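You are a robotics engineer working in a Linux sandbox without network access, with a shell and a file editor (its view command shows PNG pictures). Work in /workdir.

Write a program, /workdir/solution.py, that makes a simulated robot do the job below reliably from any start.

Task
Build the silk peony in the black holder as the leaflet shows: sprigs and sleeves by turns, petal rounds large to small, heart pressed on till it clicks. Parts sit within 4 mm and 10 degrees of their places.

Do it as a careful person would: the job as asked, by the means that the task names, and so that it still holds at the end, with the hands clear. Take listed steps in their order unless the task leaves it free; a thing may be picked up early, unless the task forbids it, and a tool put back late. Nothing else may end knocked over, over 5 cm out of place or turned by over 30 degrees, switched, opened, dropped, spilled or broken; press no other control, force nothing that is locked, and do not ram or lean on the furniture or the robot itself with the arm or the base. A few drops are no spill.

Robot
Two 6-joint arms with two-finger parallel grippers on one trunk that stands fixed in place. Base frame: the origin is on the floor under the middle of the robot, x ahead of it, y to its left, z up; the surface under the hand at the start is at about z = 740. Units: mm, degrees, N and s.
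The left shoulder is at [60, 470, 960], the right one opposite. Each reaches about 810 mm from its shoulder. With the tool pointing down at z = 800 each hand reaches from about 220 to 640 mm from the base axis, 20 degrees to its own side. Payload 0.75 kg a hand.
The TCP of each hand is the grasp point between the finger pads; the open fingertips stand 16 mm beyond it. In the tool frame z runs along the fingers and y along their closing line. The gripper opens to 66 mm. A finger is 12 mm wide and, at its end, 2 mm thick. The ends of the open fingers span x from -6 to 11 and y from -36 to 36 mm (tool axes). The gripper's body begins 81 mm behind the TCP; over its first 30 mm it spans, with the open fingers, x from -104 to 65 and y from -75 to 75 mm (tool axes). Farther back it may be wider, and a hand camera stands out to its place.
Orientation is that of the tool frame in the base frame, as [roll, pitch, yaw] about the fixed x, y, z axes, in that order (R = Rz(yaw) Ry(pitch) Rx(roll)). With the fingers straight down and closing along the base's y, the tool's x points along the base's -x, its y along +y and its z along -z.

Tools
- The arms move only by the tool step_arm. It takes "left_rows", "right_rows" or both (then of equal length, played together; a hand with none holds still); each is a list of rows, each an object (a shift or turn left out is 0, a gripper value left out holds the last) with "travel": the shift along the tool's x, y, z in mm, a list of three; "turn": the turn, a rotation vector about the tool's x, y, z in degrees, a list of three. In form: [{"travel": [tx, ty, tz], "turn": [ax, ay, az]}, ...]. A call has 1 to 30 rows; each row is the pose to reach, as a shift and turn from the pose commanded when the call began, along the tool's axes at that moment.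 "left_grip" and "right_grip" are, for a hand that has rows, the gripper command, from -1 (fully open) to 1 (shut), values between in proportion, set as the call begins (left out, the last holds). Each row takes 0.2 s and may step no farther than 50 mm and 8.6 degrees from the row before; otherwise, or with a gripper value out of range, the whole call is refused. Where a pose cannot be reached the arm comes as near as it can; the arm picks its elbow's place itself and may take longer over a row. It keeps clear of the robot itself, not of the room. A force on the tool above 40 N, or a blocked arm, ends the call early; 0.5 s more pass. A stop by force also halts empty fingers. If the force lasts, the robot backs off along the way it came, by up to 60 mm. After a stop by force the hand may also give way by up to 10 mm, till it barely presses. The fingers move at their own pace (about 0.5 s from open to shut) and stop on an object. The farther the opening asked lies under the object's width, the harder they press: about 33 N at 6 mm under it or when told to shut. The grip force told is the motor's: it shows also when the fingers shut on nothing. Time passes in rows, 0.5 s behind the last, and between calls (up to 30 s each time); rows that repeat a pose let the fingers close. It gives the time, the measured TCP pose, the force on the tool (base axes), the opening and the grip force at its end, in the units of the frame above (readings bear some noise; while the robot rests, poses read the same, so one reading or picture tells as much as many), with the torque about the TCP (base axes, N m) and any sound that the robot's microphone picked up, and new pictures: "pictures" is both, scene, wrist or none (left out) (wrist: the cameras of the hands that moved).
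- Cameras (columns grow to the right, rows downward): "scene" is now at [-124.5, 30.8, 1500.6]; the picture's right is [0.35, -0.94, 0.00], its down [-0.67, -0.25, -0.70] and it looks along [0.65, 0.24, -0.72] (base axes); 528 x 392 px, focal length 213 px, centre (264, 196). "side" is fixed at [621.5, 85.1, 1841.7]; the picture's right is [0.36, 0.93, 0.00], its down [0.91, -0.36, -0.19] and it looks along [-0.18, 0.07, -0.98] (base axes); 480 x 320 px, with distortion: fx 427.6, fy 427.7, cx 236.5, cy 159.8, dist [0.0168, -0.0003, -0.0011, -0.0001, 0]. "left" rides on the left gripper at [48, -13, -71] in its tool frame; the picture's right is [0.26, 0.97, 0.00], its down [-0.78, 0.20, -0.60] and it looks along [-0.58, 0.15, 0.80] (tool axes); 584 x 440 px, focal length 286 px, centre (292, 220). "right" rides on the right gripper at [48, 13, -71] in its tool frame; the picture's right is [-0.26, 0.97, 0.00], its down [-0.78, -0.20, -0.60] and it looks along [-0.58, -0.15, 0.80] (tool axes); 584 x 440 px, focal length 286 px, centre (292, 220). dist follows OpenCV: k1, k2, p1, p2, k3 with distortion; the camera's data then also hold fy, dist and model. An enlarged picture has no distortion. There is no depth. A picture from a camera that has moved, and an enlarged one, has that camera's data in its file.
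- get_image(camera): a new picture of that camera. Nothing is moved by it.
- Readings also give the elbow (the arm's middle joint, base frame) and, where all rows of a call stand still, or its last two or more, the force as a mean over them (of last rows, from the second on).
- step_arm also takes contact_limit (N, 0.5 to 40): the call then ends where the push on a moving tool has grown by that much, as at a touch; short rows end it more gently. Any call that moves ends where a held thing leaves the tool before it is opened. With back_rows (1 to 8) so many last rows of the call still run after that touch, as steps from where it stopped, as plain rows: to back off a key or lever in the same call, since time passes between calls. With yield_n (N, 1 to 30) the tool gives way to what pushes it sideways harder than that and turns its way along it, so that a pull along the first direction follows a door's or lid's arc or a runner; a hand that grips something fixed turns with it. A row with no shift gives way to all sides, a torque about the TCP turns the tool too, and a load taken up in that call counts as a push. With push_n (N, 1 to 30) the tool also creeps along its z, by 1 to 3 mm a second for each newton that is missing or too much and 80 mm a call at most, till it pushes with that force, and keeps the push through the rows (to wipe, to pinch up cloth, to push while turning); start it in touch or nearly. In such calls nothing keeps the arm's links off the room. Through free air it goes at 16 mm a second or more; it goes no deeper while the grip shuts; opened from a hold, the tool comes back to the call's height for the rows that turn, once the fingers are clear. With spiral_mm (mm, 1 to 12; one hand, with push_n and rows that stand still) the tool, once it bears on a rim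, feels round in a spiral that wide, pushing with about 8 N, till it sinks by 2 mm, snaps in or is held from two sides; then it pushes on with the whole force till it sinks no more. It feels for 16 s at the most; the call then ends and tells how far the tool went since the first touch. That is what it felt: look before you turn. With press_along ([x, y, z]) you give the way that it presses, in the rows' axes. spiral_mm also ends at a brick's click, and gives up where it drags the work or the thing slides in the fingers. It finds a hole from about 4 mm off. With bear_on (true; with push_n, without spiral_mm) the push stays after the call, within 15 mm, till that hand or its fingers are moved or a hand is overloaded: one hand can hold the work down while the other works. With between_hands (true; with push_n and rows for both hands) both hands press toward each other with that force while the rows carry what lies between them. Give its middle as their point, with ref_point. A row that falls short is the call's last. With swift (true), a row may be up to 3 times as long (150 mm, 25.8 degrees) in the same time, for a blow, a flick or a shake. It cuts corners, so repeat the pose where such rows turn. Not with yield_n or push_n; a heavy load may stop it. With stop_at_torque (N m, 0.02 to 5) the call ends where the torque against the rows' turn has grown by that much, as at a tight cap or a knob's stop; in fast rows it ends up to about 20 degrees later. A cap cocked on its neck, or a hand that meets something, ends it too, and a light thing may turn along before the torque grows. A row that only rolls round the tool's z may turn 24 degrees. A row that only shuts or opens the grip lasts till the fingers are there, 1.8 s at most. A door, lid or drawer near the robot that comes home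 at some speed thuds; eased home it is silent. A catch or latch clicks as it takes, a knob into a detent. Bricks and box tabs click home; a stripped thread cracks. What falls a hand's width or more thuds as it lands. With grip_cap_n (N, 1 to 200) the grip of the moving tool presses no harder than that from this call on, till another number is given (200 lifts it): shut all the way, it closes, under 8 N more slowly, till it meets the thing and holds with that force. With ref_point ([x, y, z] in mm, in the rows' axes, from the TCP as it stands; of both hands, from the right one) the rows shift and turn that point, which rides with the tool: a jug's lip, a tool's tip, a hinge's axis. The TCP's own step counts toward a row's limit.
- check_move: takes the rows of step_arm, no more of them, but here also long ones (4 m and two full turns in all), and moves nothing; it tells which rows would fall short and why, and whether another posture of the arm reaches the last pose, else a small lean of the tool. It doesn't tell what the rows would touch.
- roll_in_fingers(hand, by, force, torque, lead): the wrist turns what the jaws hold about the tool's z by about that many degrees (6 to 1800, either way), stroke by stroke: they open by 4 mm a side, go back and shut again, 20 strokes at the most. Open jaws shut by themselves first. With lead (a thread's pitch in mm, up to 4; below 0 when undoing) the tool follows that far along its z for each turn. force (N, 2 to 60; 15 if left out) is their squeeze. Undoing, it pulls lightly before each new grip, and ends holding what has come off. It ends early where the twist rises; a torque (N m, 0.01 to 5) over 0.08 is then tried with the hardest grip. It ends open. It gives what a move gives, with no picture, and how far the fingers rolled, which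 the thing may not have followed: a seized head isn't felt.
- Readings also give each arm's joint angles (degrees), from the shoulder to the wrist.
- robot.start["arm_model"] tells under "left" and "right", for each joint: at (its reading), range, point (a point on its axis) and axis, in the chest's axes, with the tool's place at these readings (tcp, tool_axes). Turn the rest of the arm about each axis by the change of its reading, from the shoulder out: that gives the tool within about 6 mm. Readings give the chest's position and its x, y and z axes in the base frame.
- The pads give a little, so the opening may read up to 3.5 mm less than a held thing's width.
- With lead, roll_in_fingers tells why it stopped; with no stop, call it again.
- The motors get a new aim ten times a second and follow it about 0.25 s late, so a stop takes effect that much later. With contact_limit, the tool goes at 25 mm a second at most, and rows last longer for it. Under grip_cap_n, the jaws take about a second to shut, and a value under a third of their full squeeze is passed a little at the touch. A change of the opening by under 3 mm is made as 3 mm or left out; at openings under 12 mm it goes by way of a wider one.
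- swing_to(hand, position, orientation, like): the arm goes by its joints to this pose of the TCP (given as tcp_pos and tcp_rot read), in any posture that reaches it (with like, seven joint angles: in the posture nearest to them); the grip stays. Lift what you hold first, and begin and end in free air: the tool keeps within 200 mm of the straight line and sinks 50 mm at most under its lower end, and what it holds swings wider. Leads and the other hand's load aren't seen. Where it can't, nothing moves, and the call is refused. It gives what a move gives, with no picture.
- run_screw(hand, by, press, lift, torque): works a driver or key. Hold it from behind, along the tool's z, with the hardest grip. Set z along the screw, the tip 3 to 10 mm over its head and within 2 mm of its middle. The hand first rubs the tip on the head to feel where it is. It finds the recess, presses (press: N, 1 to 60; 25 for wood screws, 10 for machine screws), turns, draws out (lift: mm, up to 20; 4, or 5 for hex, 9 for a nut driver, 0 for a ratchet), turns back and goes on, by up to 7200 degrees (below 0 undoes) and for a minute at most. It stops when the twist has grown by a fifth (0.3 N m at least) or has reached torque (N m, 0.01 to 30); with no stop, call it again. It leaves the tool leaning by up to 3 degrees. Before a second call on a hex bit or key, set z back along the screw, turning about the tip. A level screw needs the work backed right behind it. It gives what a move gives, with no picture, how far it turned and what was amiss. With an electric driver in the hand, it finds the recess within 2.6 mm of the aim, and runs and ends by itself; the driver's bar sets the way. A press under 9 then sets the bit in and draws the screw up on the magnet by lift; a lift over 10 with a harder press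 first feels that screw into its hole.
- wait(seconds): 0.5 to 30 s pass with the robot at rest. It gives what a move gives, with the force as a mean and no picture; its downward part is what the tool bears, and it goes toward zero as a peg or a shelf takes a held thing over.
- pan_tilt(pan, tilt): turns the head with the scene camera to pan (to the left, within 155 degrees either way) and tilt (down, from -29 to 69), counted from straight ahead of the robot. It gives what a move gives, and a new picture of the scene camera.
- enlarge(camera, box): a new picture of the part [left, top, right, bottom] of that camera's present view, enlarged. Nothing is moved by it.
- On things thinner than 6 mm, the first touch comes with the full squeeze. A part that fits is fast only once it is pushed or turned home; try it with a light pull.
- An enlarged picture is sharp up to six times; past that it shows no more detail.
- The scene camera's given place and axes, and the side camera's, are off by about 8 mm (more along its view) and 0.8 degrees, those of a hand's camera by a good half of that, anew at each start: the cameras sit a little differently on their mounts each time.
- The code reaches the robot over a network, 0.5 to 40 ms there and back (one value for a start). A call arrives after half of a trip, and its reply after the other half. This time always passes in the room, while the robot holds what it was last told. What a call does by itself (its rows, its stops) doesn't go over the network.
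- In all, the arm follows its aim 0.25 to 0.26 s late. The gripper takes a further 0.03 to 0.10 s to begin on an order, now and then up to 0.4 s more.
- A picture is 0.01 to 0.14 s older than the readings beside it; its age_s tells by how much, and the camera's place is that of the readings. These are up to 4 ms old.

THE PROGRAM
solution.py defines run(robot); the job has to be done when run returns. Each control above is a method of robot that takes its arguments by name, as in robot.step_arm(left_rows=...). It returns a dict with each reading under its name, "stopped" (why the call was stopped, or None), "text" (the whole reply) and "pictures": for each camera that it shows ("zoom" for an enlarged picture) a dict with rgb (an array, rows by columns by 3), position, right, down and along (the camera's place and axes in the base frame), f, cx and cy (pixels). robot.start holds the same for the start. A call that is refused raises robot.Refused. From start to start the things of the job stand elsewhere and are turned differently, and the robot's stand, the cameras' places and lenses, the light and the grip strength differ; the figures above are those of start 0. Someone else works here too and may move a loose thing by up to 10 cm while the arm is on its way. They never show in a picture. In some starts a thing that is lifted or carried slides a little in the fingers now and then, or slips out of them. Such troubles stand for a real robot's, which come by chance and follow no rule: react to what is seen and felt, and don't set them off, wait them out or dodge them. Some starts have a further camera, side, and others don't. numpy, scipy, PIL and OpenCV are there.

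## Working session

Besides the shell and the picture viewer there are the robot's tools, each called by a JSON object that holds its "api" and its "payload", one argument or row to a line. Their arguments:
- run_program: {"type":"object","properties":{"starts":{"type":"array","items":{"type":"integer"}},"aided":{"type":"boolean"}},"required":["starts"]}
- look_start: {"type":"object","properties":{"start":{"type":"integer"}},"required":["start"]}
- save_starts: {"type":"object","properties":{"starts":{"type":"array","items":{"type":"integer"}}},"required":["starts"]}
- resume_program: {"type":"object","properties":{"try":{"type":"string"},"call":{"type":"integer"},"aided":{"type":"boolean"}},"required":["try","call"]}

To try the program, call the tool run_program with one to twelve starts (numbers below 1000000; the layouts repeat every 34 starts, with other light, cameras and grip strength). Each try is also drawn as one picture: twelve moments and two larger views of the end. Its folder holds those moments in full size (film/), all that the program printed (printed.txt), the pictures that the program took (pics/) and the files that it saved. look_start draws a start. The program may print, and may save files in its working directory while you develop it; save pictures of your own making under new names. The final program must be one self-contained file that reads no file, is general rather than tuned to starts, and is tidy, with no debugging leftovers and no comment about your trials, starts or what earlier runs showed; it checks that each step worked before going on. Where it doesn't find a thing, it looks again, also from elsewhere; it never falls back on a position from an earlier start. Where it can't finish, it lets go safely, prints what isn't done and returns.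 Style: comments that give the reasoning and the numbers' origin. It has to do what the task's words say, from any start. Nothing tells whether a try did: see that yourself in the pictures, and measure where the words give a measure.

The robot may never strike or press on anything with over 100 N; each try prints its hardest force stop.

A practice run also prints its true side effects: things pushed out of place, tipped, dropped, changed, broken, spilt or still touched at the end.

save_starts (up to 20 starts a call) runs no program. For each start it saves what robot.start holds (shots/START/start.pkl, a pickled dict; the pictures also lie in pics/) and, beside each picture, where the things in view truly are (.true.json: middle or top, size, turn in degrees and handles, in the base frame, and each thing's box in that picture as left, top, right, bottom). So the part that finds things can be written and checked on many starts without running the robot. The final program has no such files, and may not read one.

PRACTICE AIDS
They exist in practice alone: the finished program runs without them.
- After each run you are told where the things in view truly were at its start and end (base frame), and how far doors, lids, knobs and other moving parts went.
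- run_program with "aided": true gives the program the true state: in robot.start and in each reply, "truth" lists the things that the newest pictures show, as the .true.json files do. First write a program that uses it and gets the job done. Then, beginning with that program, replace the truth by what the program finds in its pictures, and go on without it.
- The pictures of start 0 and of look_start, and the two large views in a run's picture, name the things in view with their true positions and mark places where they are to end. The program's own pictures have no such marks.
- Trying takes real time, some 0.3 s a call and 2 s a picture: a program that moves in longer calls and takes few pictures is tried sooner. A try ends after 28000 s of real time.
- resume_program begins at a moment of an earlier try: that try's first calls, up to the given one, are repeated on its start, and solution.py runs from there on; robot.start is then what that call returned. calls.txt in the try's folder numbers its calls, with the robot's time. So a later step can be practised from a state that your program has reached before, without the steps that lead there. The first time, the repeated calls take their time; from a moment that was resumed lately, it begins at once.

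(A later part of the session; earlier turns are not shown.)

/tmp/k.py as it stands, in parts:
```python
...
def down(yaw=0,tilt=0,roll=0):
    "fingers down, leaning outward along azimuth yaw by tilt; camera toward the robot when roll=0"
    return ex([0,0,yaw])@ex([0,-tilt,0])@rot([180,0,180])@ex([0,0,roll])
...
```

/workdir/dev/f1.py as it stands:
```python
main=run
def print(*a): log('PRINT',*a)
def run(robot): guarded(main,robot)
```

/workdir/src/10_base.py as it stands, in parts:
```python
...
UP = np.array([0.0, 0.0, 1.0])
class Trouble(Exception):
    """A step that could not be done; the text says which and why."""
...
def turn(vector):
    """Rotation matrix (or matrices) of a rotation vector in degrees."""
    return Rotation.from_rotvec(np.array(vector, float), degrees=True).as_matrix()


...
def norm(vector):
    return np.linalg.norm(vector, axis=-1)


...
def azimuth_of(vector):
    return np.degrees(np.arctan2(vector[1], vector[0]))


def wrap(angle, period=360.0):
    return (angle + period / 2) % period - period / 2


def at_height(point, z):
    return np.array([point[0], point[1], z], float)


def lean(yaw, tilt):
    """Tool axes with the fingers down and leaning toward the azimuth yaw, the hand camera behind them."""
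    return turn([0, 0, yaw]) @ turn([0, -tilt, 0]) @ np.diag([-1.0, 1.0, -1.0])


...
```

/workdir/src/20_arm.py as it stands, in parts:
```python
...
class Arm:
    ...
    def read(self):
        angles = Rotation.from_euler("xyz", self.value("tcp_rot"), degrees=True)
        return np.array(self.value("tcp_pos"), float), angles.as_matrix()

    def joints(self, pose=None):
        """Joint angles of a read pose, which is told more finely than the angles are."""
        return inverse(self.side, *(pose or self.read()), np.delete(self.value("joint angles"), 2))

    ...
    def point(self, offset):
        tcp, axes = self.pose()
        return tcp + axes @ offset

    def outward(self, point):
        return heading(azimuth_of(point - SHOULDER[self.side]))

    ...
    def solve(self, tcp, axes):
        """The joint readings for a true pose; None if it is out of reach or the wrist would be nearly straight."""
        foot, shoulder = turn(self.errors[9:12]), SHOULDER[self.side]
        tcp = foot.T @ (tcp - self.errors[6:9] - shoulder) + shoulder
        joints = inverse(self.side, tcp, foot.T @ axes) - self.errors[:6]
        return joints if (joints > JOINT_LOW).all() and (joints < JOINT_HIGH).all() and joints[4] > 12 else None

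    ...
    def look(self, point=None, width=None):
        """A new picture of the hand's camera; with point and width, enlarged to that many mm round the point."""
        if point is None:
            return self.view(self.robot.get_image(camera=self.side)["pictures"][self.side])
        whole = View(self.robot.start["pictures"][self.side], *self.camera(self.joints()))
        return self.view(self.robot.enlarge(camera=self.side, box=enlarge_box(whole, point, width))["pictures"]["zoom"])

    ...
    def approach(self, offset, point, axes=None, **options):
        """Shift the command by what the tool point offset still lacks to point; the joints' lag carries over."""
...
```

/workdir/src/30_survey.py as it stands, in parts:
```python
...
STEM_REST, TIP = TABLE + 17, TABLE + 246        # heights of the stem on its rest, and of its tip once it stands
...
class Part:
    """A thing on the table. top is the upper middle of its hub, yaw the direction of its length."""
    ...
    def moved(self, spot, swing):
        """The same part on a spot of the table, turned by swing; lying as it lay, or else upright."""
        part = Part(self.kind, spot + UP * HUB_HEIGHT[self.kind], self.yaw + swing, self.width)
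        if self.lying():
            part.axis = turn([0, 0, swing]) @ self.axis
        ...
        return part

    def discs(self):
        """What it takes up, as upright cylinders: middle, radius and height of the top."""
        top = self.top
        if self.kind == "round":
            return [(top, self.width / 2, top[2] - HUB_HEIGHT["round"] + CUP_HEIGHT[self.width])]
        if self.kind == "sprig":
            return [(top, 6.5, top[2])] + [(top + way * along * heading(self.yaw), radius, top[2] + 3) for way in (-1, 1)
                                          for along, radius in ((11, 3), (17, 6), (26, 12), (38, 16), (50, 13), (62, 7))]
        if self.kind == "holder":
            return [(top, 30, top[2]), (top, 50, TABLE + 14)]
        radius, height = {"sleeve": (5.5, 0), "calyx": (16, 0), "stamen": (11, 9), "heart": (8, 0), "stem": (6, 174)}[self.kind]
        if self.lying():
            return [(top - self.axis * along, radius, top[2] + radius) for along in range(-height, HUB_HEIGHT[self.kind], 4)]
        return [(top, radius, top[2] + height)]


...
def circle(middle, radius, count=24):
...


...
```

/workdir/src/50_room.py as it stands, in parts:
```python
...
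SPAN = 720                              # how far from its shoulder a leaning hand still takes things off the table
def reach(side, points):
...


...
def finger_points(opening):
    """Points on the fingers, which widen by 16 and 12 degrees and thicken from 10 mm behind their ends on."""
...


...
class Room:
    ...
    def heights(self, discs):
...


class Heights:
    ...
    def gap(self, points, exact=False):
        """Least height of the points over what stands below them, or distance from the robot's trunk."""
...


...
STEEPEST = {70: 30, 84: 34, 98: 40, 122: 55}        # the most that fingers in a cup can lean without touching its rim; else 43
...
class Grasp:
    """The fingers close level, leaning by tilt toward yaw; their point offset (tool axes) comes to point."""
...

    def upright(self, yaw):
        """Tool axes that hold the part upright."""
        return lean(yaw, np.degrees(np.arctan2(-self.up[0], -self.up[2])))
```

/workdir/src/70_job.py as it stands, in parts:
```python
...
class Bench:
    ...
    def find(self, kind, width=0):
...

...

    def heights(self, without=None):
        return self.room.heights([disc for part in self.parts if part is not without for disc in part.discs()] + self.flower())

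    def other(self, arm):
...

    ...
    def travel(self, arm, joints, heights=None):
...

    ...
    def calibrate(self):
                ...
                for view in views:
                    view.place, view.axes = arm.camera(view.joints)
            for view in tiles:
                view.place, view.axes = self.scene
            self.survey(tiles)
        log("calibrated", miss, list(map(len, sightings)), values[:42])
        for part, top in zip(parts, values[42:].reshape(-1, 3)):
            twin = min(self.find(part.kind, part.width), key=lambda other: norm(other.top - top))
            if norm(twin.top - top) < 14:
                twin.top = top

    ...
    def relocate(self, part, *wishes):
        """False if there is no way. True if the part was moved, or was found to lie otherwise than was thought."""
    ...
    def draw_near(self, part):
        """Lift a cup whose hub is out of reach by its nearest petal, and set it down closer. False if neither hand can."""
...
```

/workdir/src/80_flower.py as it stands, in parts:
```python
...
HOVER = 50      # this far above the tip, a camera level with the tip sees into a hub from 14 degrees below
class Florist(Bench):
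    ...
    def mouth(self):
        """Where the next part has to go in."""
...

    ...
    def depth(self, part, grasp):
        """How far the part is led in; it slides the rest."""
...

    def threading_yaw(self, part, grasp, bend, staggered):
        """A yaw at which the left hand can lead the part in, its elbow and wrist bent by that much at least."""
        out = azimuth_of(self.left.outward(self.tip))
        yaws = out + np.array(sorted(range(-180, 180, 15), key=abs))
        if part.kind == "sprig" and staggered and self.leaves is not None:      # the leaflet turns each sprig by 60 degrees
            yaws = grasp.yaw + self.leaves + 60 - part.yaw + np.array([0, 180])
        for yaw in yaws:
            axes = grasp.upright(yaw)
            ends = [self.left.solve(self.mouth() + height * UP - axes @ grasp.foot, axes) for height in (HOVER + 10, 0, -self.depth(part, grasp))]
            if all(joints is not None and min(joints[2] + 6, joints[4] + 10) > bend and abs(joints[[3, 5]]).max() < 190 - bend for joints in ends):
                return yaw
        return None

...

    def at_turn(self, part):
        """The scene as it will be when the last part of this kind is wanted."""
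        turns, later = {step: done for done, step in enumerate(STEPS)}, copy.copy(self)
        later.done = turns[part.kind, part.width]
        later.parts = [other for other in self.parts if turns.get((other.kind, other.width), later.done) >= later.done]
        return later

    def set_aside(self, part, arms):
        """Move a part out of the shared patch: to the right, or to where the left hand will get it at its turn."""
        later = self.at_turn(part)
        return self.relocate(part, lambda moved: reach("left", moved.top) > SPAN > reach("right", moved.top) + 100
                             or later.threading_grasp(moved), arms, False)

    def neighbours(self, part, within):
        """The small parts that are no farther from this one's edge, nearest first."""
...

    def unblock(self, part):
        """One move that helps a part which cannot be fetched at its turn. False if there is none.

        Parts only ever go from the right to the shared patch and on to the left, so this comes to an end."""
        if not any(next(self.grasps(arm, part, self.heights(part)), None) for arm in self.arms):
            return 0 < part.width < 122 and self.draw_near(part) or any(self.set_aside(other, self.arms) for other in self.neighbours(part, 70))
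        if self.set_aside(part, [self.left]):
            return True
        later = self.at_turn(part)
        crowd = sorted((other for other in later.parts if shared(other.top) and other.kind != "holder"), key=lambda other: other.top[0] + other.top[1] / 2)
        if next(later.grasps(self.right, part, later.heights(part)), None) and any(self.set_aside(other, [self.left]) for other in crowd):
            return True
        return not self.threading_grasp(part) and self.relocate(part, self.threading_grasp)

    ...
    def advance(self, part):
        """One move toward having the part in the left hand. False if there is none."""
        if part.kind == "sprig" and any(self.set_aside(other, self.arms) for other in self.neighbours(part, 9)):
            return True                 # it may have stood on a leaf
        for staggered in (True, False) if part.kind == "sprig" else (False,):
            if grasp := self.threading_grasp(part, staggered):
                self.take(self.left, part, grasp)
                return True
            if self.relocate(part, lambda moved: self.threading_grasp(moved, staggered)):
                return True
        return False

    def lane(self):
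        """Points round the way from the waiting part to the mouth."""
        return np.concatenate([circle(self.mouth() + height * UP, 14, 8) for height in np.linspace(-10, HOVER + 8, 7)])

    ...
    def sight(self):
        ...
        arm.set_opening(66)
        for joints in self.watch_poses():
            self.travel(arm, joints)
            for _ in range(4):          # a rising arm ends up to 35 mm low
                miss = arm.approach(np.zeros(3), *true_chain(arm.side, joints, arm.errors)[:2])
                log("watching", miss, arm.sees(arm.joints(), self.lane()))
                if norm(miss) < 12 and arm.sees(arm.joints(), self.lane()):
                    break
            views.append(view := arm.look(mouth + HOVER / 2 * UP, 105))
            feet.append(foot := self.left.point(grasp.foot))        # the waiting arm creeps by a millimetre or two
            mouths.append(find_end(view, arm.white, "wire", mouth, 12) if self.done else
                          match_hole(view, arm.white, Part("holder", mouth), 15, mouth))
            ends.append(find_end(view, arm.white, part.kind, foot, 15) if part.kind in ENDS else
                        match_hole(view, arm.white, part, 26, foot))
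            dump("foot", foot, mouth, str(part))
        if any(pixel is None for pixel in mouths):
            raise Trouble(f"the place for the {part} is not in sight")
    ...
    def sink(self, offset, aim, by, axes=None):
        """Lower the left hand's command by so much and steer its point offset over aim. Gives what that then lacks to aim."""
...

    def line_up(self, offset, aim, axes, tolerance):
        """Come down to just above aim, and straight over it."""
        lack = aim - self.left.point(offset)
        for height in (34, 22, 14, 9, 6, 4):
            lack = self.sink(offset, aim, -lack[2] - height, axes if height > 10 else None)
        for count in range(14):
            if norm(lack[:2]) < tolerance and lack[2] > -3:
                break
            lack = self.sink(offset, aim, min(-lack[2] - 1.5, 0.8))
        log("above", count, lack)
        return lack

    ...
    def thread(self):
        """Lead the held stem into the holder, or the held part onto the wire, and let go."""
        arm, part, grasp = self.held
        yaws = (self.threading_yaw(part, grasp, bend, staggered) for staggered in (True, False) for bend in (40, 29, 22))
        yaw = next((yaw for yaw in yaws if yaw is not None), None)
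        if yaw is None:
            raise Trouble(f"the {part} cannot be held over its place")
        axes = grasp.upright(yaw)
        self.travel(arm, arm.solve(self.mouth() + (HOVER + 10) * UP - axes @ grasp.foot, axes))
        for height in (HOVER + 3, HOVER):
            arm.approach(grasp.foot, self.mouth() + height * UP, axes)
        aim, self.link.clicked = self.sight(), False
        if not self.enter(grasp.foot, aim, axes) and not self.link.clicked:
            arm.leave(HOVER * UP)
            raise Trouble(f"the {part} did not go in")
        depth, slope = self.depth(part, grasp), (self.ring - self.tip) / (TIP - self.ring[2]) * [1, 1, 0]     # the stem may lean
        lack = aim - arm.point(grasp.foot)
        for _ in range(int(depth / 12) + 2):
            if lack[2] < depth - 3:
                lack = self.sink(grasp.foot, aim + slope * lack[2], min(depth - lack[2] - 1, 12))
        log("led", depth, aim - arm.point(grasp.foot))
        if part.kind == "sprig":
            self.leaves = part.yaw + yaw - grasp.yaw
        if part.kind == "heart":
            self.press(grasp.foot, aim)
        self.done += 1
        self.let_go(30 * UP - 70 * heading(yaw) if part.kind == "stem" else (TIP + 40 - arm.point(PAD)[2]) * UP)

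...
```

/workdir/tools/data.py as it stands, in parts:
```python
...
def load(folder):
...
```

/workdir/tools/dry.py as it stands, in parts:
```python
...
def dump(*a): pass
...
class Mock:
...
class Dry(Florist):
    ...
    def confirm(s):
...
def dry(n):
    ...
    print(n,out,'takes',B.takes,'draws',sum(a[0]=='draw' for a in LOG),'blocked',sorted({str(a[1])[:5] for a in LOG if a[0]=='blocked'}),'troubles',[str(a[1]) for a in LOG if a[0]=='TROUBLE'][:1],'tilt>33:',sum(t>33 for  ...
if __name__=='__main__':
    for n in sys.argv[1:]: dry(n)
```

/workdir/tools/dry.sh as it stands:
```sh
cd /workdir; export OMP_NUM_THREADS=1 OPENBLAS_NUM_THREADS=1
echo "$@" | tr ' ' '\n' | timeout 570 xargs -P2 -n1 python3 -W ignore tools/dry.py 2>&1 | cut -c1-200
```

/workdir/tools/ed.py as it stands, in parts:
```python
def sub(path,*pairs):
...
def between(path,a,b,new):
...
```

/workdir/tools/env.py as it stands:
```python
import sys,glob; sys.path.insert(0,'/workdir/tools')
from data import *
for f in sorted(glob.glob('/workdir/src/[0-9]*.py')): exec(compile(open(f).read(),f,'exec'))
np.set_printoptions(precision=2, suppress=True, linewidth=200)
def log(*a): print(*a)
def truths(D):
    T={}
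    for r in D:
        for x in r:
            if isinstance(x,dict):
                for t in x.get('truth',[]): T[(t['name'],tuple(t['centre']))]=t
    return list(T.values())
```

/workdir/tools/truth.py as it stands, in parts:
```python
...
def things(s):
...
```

```bash
cd /workdir; cat > /tmp/e.py <<'E'
exec(open('/workdir/tools/ed.py').read())
sub('50_room.py','''    def upright(self, yaw):
        """Tool axes that hold the part upright."""
        return lean(yaw, np.degrees(np.arctan2(-self.up[0], -self.up[2])))''','''    def upright(self, yaw, askew=0):
        """Tool axes that hold the part upright, or leaning by askew with the hand."""
        return lean(yaw, np.degrees(np.arctan2(-self.up[0], -self.up[2])) + askew)''')
between('80_flower.py','    def threading_yaw(','    def at_turn','''    def over(self, height):
        """From the mouth to the part, at this height of its way down. Over a far holder that way slants, to save reach."""
        slant = np.clip(reach("left", self.tip) - 625, 0, 25) / HOVER if self.done else 0
        return height * UP - slant * max(height - 10, 0) * self.left.outward(self.tip)

    def threading_pose(self, part, grasp, bend, staggered):
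        """Yaw and axes with which the left hand can lead the part in, its elbow and wrist bent by that much at least."""
        out = azimuth_of(self.left.outward(self.tip))
        yaws = out + np.array(sorted(range(-180, 180, 15), key=abs))
        if part.kind == "sprig" and staggered and self.leaves is not None:      # the leaflet turns each sprig by 60 degrees
            yaws = grasp.yaw + self.leaves + 60 - part.yaw + np.array([0, 180])
        # A round's hub has 6 degrees of play on the wire. Some is spent on reach where the hand cannot lean more in the cup.
        cramped = bend < 35 and grasp.tilt == STEEPEST.get(part.width)
        for askew, yaw in itertools.product((0, 4.5) if cramped else (0,), yaws):
            axes = grasp.upright(yaw, askew)
            ends = (self.left.solve(self.mouth() + self.over(height) - axes @ grasp.foot, axes) for height in (HOVER + 10, 10, -self.depth(part, grasp)))
            if all(joints is not None and min(joints[2] + 6, joints[4] + 10) > bend and abs(joints[[3, 5]]).max() < 190 - bend for joints in ends):
                return yaw, axes
        return None

    def threading_grasp(self, part, staggered=False):
        """The best way for the left hand to take the part where it stands and thread it; None if there is none."""
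        grasps = list(itertools.islice(self.grasps(self.left, part, self.heights(part)), 150))
        for bend, grasp in itertools.product((42, 31), grasps):
            if self.threading_pose(part, grasp, bend, staggered):
                return grasp
        return None

''')
sub('80_flower.py',"circle(self.mouth() + height * UP, 14, 8)","circle(self.mouth() + self.over(height), 14, 8)",
"arm.look(mouth + HOVER / 2 * UP, 105)","arm.look(mouth + self.over(HOVER) / 2, 105)",
"""        lack = aim - self.left.point(offset)
        for height in (34, 22, 14, 9, 6, 4):
            lack = self.sink(offset, aim, -lack[2] - height, axes if height > 10 else None)
        for count in range(14):
""","""        for height in (34, 22, 14, 9, 6, 4):
            self.sink(offset, aim + self.over(height), self.left.point(offset)[2] - aim[2] - height, axes if height > 10 else None)
        lack = aim - self.left.point(offset)
        for count in range(14):
""",
"""        yaws = (self.threading_yaw(part, grasp, bend, staggered) for staggered in (True, False) for bend in (40, 29, 22))
        yaw = next((yaw for yaw in yaws if yaw is not None), None)
        if yaw is None:
            raise Trouble(f"the {part} cannot be held over its place")
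        axes = grasp.upright(yaw)
        self.travel(arm, arm.solve(self.mouth() + (HOVER + 10) * UP - axes @ grasp.foot, axes))
        for height in (HOVER + 3, HOVER):
            arm.approach(grasp.foot, self.mouth() + height * UP, axes)
""","""        poses = (self.threading_pose(part, grasp, bend, staggered) for staggered in (True, False) for bend in (40, 29, 22))
        yaw, axes = next(filter(None, poses), (None, None))
        if yaw is None:
            raise Trouble(f"the {part} cannot be held over its place")
        self.travel(arm, arm.solve(self.mouth() + self.over(HOVER + 10) - axes @ grasp.foot, axes))
        for height in (HOVER + 3, HOVER):
            arm.approach(grasp.foot, self.mouth() + self.over(height), axes)
""")
E
python3 /tmp/e.py; sh tools/b2.sh dev/f1.py; grep -n "threading_yaw" src/*.py tools/*.py; sed -i 's/timeout 570 xargs -P2 -n1 python3/timeout 570 xargs -P2 -n1 timeout 200 python3/' tools/dry.sh; sh tools/dry.sh 28 31 32 2 12 13 14 15 16 17 18 19 21 22
```

```text
Traceback (most recent call last):
  File "/workdir/tools/dry.py", line 52, in <module>
    for n in sys.argv[1:]: dry(n)
                           ~~~^^^
  File "/workdir/tools/dry.py", line 48, in dry
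    while B.done<len(STEPS): B.attempt(B.step)
                             ~~~~~~~~~^^^^^^^^
  File "/workdir/src/80_flower.py", line 331, in attempt
    return action()
  File "/workdir/src/80_flower.py", line 321, in step
    self.fetch(*STEPS[self.done])
    ~~~~~~~~~~^^^^^^^^^^^^^^^^^^^
  File "/workdir/src/80_flower.py", line 105, in fetch
    self.search(kind, width)
    ~~~~~~~~~~~^^^^^^^^^^^^^
  File "/workdir/src/70_job.py", line 85, in search
    view.covered = arm.covered
    ^^^^^^^^^^^^
AttributeError: 'NoneType' object has no attribute 'covered' and no __dict__ for setting new attributes
32 ok takes 25 draws 1 blocked ['70 mm'] troubles [] tilt>33: 10 32s
2 ok takes 26 draws 0 blocked [] troubles [] tilt>33: 11 27s
12 ok takes 24 draws 1 blocked ['70 mm'] troubles [] tilt>33: 3 31s
13 ok takes 25 draws 0 blocked ['70 mm'] troubles [] tilt>33: 10 29s
28 FAIL at 5: the sprig cannot be reached takes 90 draws 1 blocked ['70 mm', 'sprig'] troubles ['the sprig cannot be reached'] tilt>33: 5 168s
15 ok takes 24 draws 0 blocked ['sprig'] troubles [] tilt>33: 4 26s
14 ok takes 31 draws 0 blocked ['70 mm', 'sprig'] troubles [] tilt>33: 12 62s
17 ok takes 25 draws 0 blocked [] troubles [] tilt>33: 10 25s
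16 ok takes 25 draws 1 blocked ['70 mm'] troubles [] tilt>33: 3 32s
19 ok takes 24 draws 1 blocked ['70 mm', 'sleev', 'stame'] troubles [] tilt>33: 4 33s
18 ok takes 30 draws 0 blocked ['70 mm', 'sprig'] troubles [] tilt>33: 5 62s
21 ok takes 25 draws 1 blocked ['70 mm', 'stame'] troubles [] tilt>33: 3 32s
22 ok takes 25 draws 1 blocked ['70 mm', '84 mm'] troubles [] tilt>33: 5 28s
```

```bash
cd /workdir; export OMP_NUM_THREADS=1 OPENBLAS_NUM_THREADS=1; python3 - <<'E'
exec(open('/workdir/tools/env.py').read())
import pickle
parts,room,start=pickle.load(open('states/31.pkl','rb'))
print([(str(p),p.top.round()) for p in parts])
if sum(p.kind=='sleeve' for p in parts)<3:
    from truth import things
    t=min((t for t in things(31) if t['name']=='stem sleeve'),key=lambda t:t['centre'][1]); parts.append(Part('sleeve',at_height(t['centre'],762))); pickle.dump((parts,room,start),open('states/31.pkl','wb'))
E
(V=1 timeout 100 python3 -u -W ignore tools/dry.py 28 2>&1 | grep -v -e watch -e gripped| cut -c1-170 | head -40) & timeout 200 python3 -W ignore tools/dry.py 31; wait
```

```text
[('42 mm petal round', array([ 491., -117.,  748.])), ('56 mm petal round', array([424.,  -4., 747.])), ('122 mm petal round', array([623., 320., 748.])), ('112 mm petal round', array([422., 175., 747.])), ('98 mm petal round', array([376., 310., 748.])), ('70 mm petal round', array([ 574., -180.,  748.])), ('84 mm petal round', array([558., 151., 747.])), ('holder', array([527.,  -8., 780.])), ('sprig', array([ 400., -385.,  749.])), ('sprig', array([ 471., -333.,  749.])), ('sprig', array([ 539., -372.,  749.])), ('stem', array([309., 111., 757.])), ('stamen', array([267., -66., 747.])), ('heart', array([ 333., -454.,  756.])), ('calyx', array([ 659., -311.,  751.])), ('sleeve', array([ 426.,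 -136.,  762.])), ('sleeve', array([ 390., -185.,  762.]))]
31 ok takes 26 draws 0 blocked [] troubles [] tilt>33: 16 31s
   blocked 70 mm petal round
   blocked sprig
   relocate calyx right [ 476.01 -216.63  761.99] [ 541. -201.  752.] 31.34338014144239
   blocked sprig
   relocate calyx right [ 541. -201.  752.] [ 541. -264.  752.] 29.21617090245272
   blocked sprig
   relocate calyx right [ 541. -264.  752.] [ 550. -201.  752.] 23.184212652089737
   blocked sprig
   relocate calyx right [ 550. -201.  752.] [ 541. -264.  752.] 28.76588758435468
   blocked sprig
   relocate calyx right [ 541. -264.  752.] [ 550. -201.  752.] 23.184212652089737
   blocked sprig
   relocate calyx right [ 550. -201.  752.] [ 541. -264.  752.] 28.76588758435468
   blocked sprig
   relocate calyx right [ 541. -264.  752.] [ 550. -201.  752.] 23.184212652089737
   blocked sprig
   relocate calyx right [ 550. -201.  752.] [ 541. -264.  752.] 28.76588758435468
   blocked sprig
   relocate calyx right [ 541. -264.  752.] [ 550. -201.  752.] 23.184212652089737
   blocked sprig
   relocate calyx right [ 550. -201.  752.] [ 541. -264.  752.] 28.76588758435468
   blocked sprig
   relocate calyx right [ 541. -264.  752.] [ 550. -201.  752.] 23.184212652089737
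   blocked sprig
   relocate calyx right [ 550. -201.  752.] [ 541. -264.  752.] 28.76588758435468
   blocked sprig
   relocate calyx right [ 541. -264.  752.] [ 550. -201.  752.] 23.184212652089737
   blocked sprig
   relocate calyx right [ 550. -201.  752.] [ 541. -264.  752.] 28.76588758435468
   blocked sprig
   relocate calyx right [ 541. -264.  752.] [ 550. -201.  752.] 23.184212652089737
   blocked sprig
   relocate calyx right [ 550. -201.  752.] [ 541. -264.  752.] 28.76588758435468
   blocked sprig
   relocate calyx right [ 541. -264.  752.] [ 550. -201.  752.] 23.184212652089737
   blocked sprig
   relocate calyx right [ 550. -201.  752.] [ 541. -264.  752.] 28.76588758435468
   blocked sprig
   relocate calyx right [ 541. -264.  752.] [ 550. -201.  752.] 23.184212652089737
   relocate sprig right [ 407.86 -228.15  749.45] [442.    6.  748.5] 43.0
```

```bash
cd /workdir; cat > /tmp/t.py <<'E'
exec(open('/workdir/tools/dry.py').read().split("if __name__")[0])
parts,room,start=pickle.load(open(f'/workdir/states/28.pkl','rb'))
B=Dry(Mock(start)); B.confirm(); B.parts,B.room=parts,room
B.ring=B.find('holder')[0].top; B.tip=at_height(B.ring,TIP)
B.parts=[p for p in B.parts if p.kind!='calyx']
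for p in B.find('sprig'):
    print(p.top,p.yaw,azimuth_of(B.right.outward(p.top)),[(g.yaw,g.tilt) for g in itertools.islice(B.grasps(B.right,p,B.heights(p)),5)])
p=B.find('sprig')[1]; H=B.heights(p); arm=B.right
for yaw in (p.yaw-40,p.yaw,p.yaw+20,p.yaw+30,p.yaw+40,p.yaw+50,p.yaw+60):
  for tilt in (30,37,43,49,55):
    g=Grasp(p,wrap(yaw,180),tilt); j=arm.solve(g.tcp,g.axes)
    print(wrap(yaw,180),tilt,j if j is None else j.round(),H.gap(g.tcp+finger_points(g.opening+1)@g.axes.T,exact=True).round(1))
E
python3 -W ignore /tmp/t.py; grep -h "relocate sprig\|gripped sprig" runs/050_start96/log.txt | cut -c1-150
```

```text
[ 407.86 -228.15  749.45] 88.0 34.808994220830265 [(np.float64(88.0), 18), (np.float64(78.0), 18), (np.float64(88.0), 24), (np.float64(88.0), 10), (np.float64(98.0), 18)]
[ 632.71 -160.87  749.25] 132.0 28.35830666402199 [(np.float64(342.0), 34), (np.float64(352.0), 30), (np.float64(342.0), 37), (np.float64(352.0), 34), (np.float64(342.0), 40)]
[ 474.83 -220.93  744.73] 92.0 30.980995229958083 []
-88.0 30 None 2.4
-88.0 37 None 2.4
-88.0 43 None 2.4
-88.0 49 None 2.4
-88.0 55 None 2.4
-48.0 30 None 2.4
-48.0 37 None 2.4
-48.0 43 None 2.4
-48.0 49 None 2.4
-48.0 55 None 2.4
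-28.0 30 None 2.4
-28.0 37 None 2.4
-28.0 43 None 2.4
-28.0 49 None 2.4
-28.0 55 None 2.4
-18.0 30 [ 36.  66.  41. -29.  57.  66.] 2.4
-18.0 37 [ 37.  64.  49. -40.  51.  77.] 2.4
-18.0 43 [ 39.  63.  54. -50.  48.  86.] 2.4
-18.0 49 [ 40.  63.  57. -60.  48.  97.] 2.4
-18.0 55 [ 42.  64.  60. -70.  49. 106.] 2.4
-8.0 30 [ 34.  62.  50. -27.  48.  57.] 2.4
-8.0 37 [ 36.  60.  58. -40.  41.  70.] 2.4
-8.0 43 [ 37.  59.  63. -53.  38.  83.] 2.4
-8.0 49 [ 39.  59.  67. -67.  37.  97.] 2.4
-8.0 55 [ 40.  59.  70. -81.  38. 110.] 2.4
2.0 30 [ 33.  59.  56. -23.  41.  45.] 2.4
2.0 37 [ 34.  57.  64. -37.  32.  59.] 2.4
2.0 43 [ 35.  56.  69. -54.  27.  77.] 2.4
2.0 49 [ 36.  56.  74. -75.  26.  97.] 2.4
2.0 55 [ 37.  56.  77. -94.  28. 117.] 2.4
12.0 30 [ 31.  58.  59. -17.  36.  31.] 2.4
12.0 37 [ 32.  55.  68. -30.  25.  44.] 2.4
12.0 43 [ 33.  54.  74. -51.  18.  66.] 2.4
12.0 49 [ 33.  54.  78. -85.  16. 100.] 2.4
12.0 55 [  34.   54.   82. -115.   20.  129.] 2.4
137 206s relocate sprig right [ 409.  -229.   748.5] [442.    6.  748.5] 43.0
150 222s gripped sprig 13.8 88.0 18 [-0.32 -0.   -0.95] [ 5.47  0.   18.58]
174 254s gripped sprig 13.1 243.0 37 [-0.6  0.  -0.8] [ 8.31 -0.   18.43]
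241 342s gripped sprig 13.8 323.0 37 [-0.6 -0.  -0.8] [ 9.9   0.   18.24]
339 480s relocate sprig right [ 471.  -226.   748.5] [424.   15.  748.5] 52.0
351 494s gripped sprig 11.5 82.0 18 [-0.32 -0.   -0.95] [ 9.07  0.   21.57]
376 528s gripped sprig 15.7 22.0 40 [-0.64 -0.   -0.76] [ 7.77 -0.   18.01]
389 536s relocate sprig right [ 467.  -228.   748.5] [433.   15.  748.5] 52.0
402 554s gripped sprig 13.8 112.0 18 [-0.31 -0.   -0.95] [ 4.43  0.   18.85]
429 590s gripped sprig 13.1 12.0 40 [-0.64 -0.   -0.77] [ 8.77 -0.   17.87]
530 732s relocate sprig right [ 632.  -159.   748.5] [433.    6.  748.5] 367.0
546 751s gripped sprig 13.4 352.0 24 [-0.42  0.   -0.91] [ 7.93 -0.   18.44]
571 785s gripped sprig 13.4 367.0 43 [-0.68 -0.   -0.74] [ 9.81  0.   17.91]
```

```bash
cd /workdir; cat > /tmp/e.py <<'E'
exec(open('/workdir/tools/ed.py').read())
sub('70_job.py',"""            if norm(twin.top - top) < 14:
""","""            if norm(twin.top - top) < 14 and top[2] > twin.top[2] - 2.5:        # else it was another part's hole
""",
"""    def heights(self, without=None):
        return self.room.heights([disc for part in self.parts if part is not without for""","""    def heights(self, *without):
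        return self.room.heights([disc for part in self.parts if part not in without for""")
sub('30_survey.py','''    def discs(self):''','''    def distance(self, other):
        """From this part's edge to the other's hub."""
        return min(norm((other.top - middle)[:2]) - radius for middle, radius, _ in self.discs())

    def discs(self):''')
between('80_flower.py','    def set_aside(','        if self.set_aside(part, [self.left]):','''    def set_aside(self, part, arms, apart=lambda moved: True):
        """Move a part out of the shared patch: to the right, or to where the left hand will get it at its turn."""
        later = self.at_turn(part)
        return self.relocate(part, lambda moved: apart(moved) and (reach("left", moved.top) > SPAN > reach("right", moved.top) + 100
                                                                   or later.threading_grasp(moved)), arms, False)

    def clear_round(self, part, within):
        """Set aside the nearest small part that is within so many mm of this one, if that can help to take this one."""
        near = sorted((other for other in self.parts if other is not part and part.distance(other) < within
                       and other.kind in ("sleeve", "calyx", "stamen", "heart")), key=part.distance)
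        return (near and any(next(self.grasps(arm, part, self.heights(part, *near)), None) for arm in self.arms)
                and any(self.set_aside(other, self.arms, lambda moved: part.distance(moved) > 70) for other in near))

    def unblock(self, part):
        """One move that helps a part which cannot be fetched at its turn. False if there is none.

        Parts only ever go from the right to the shared patch and on to the left, so this comes to an end."""
        if not any(next(self.grasps(arm, part, self.heights(part)), None) for arm in self.arms):
            return 0 < part.width < 122 and self.draw_near(part) or self.clear_round(part, 70)
''')
sub('80_flower.py',"any(self.set_aside(other, self.arms) for other in self.neighbours(part, 9)):","self.clear_round(part, 9):")
E
python3 /tmp/e.py; sh tools/b2.sh dev/f1.py; python3 -W ignore tools/mkcal.py 050_start96; sh tools/dry.sh 28 0 1
```

```text
050_start96 [] median 6.6 [(np.float64(8.6), 'round'), (np.float64(10.6), 'calyx')] feet [ 0.79 -0.58  0.53] [-1.66  1.64 -0.53]
0 ok takes 24 draws 0 blocked ['42 mm', '70 mm'] troubles [] tilt>33: 5 27s
28 ok takes 25 draws 1 blocked ['70 mm', 'sprig'] troubles [] tilt>33: 16 33s
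1 ok takes 26 draws 1 blocked ['70 mm'] troubles [] tilt>33: 2 27s
```

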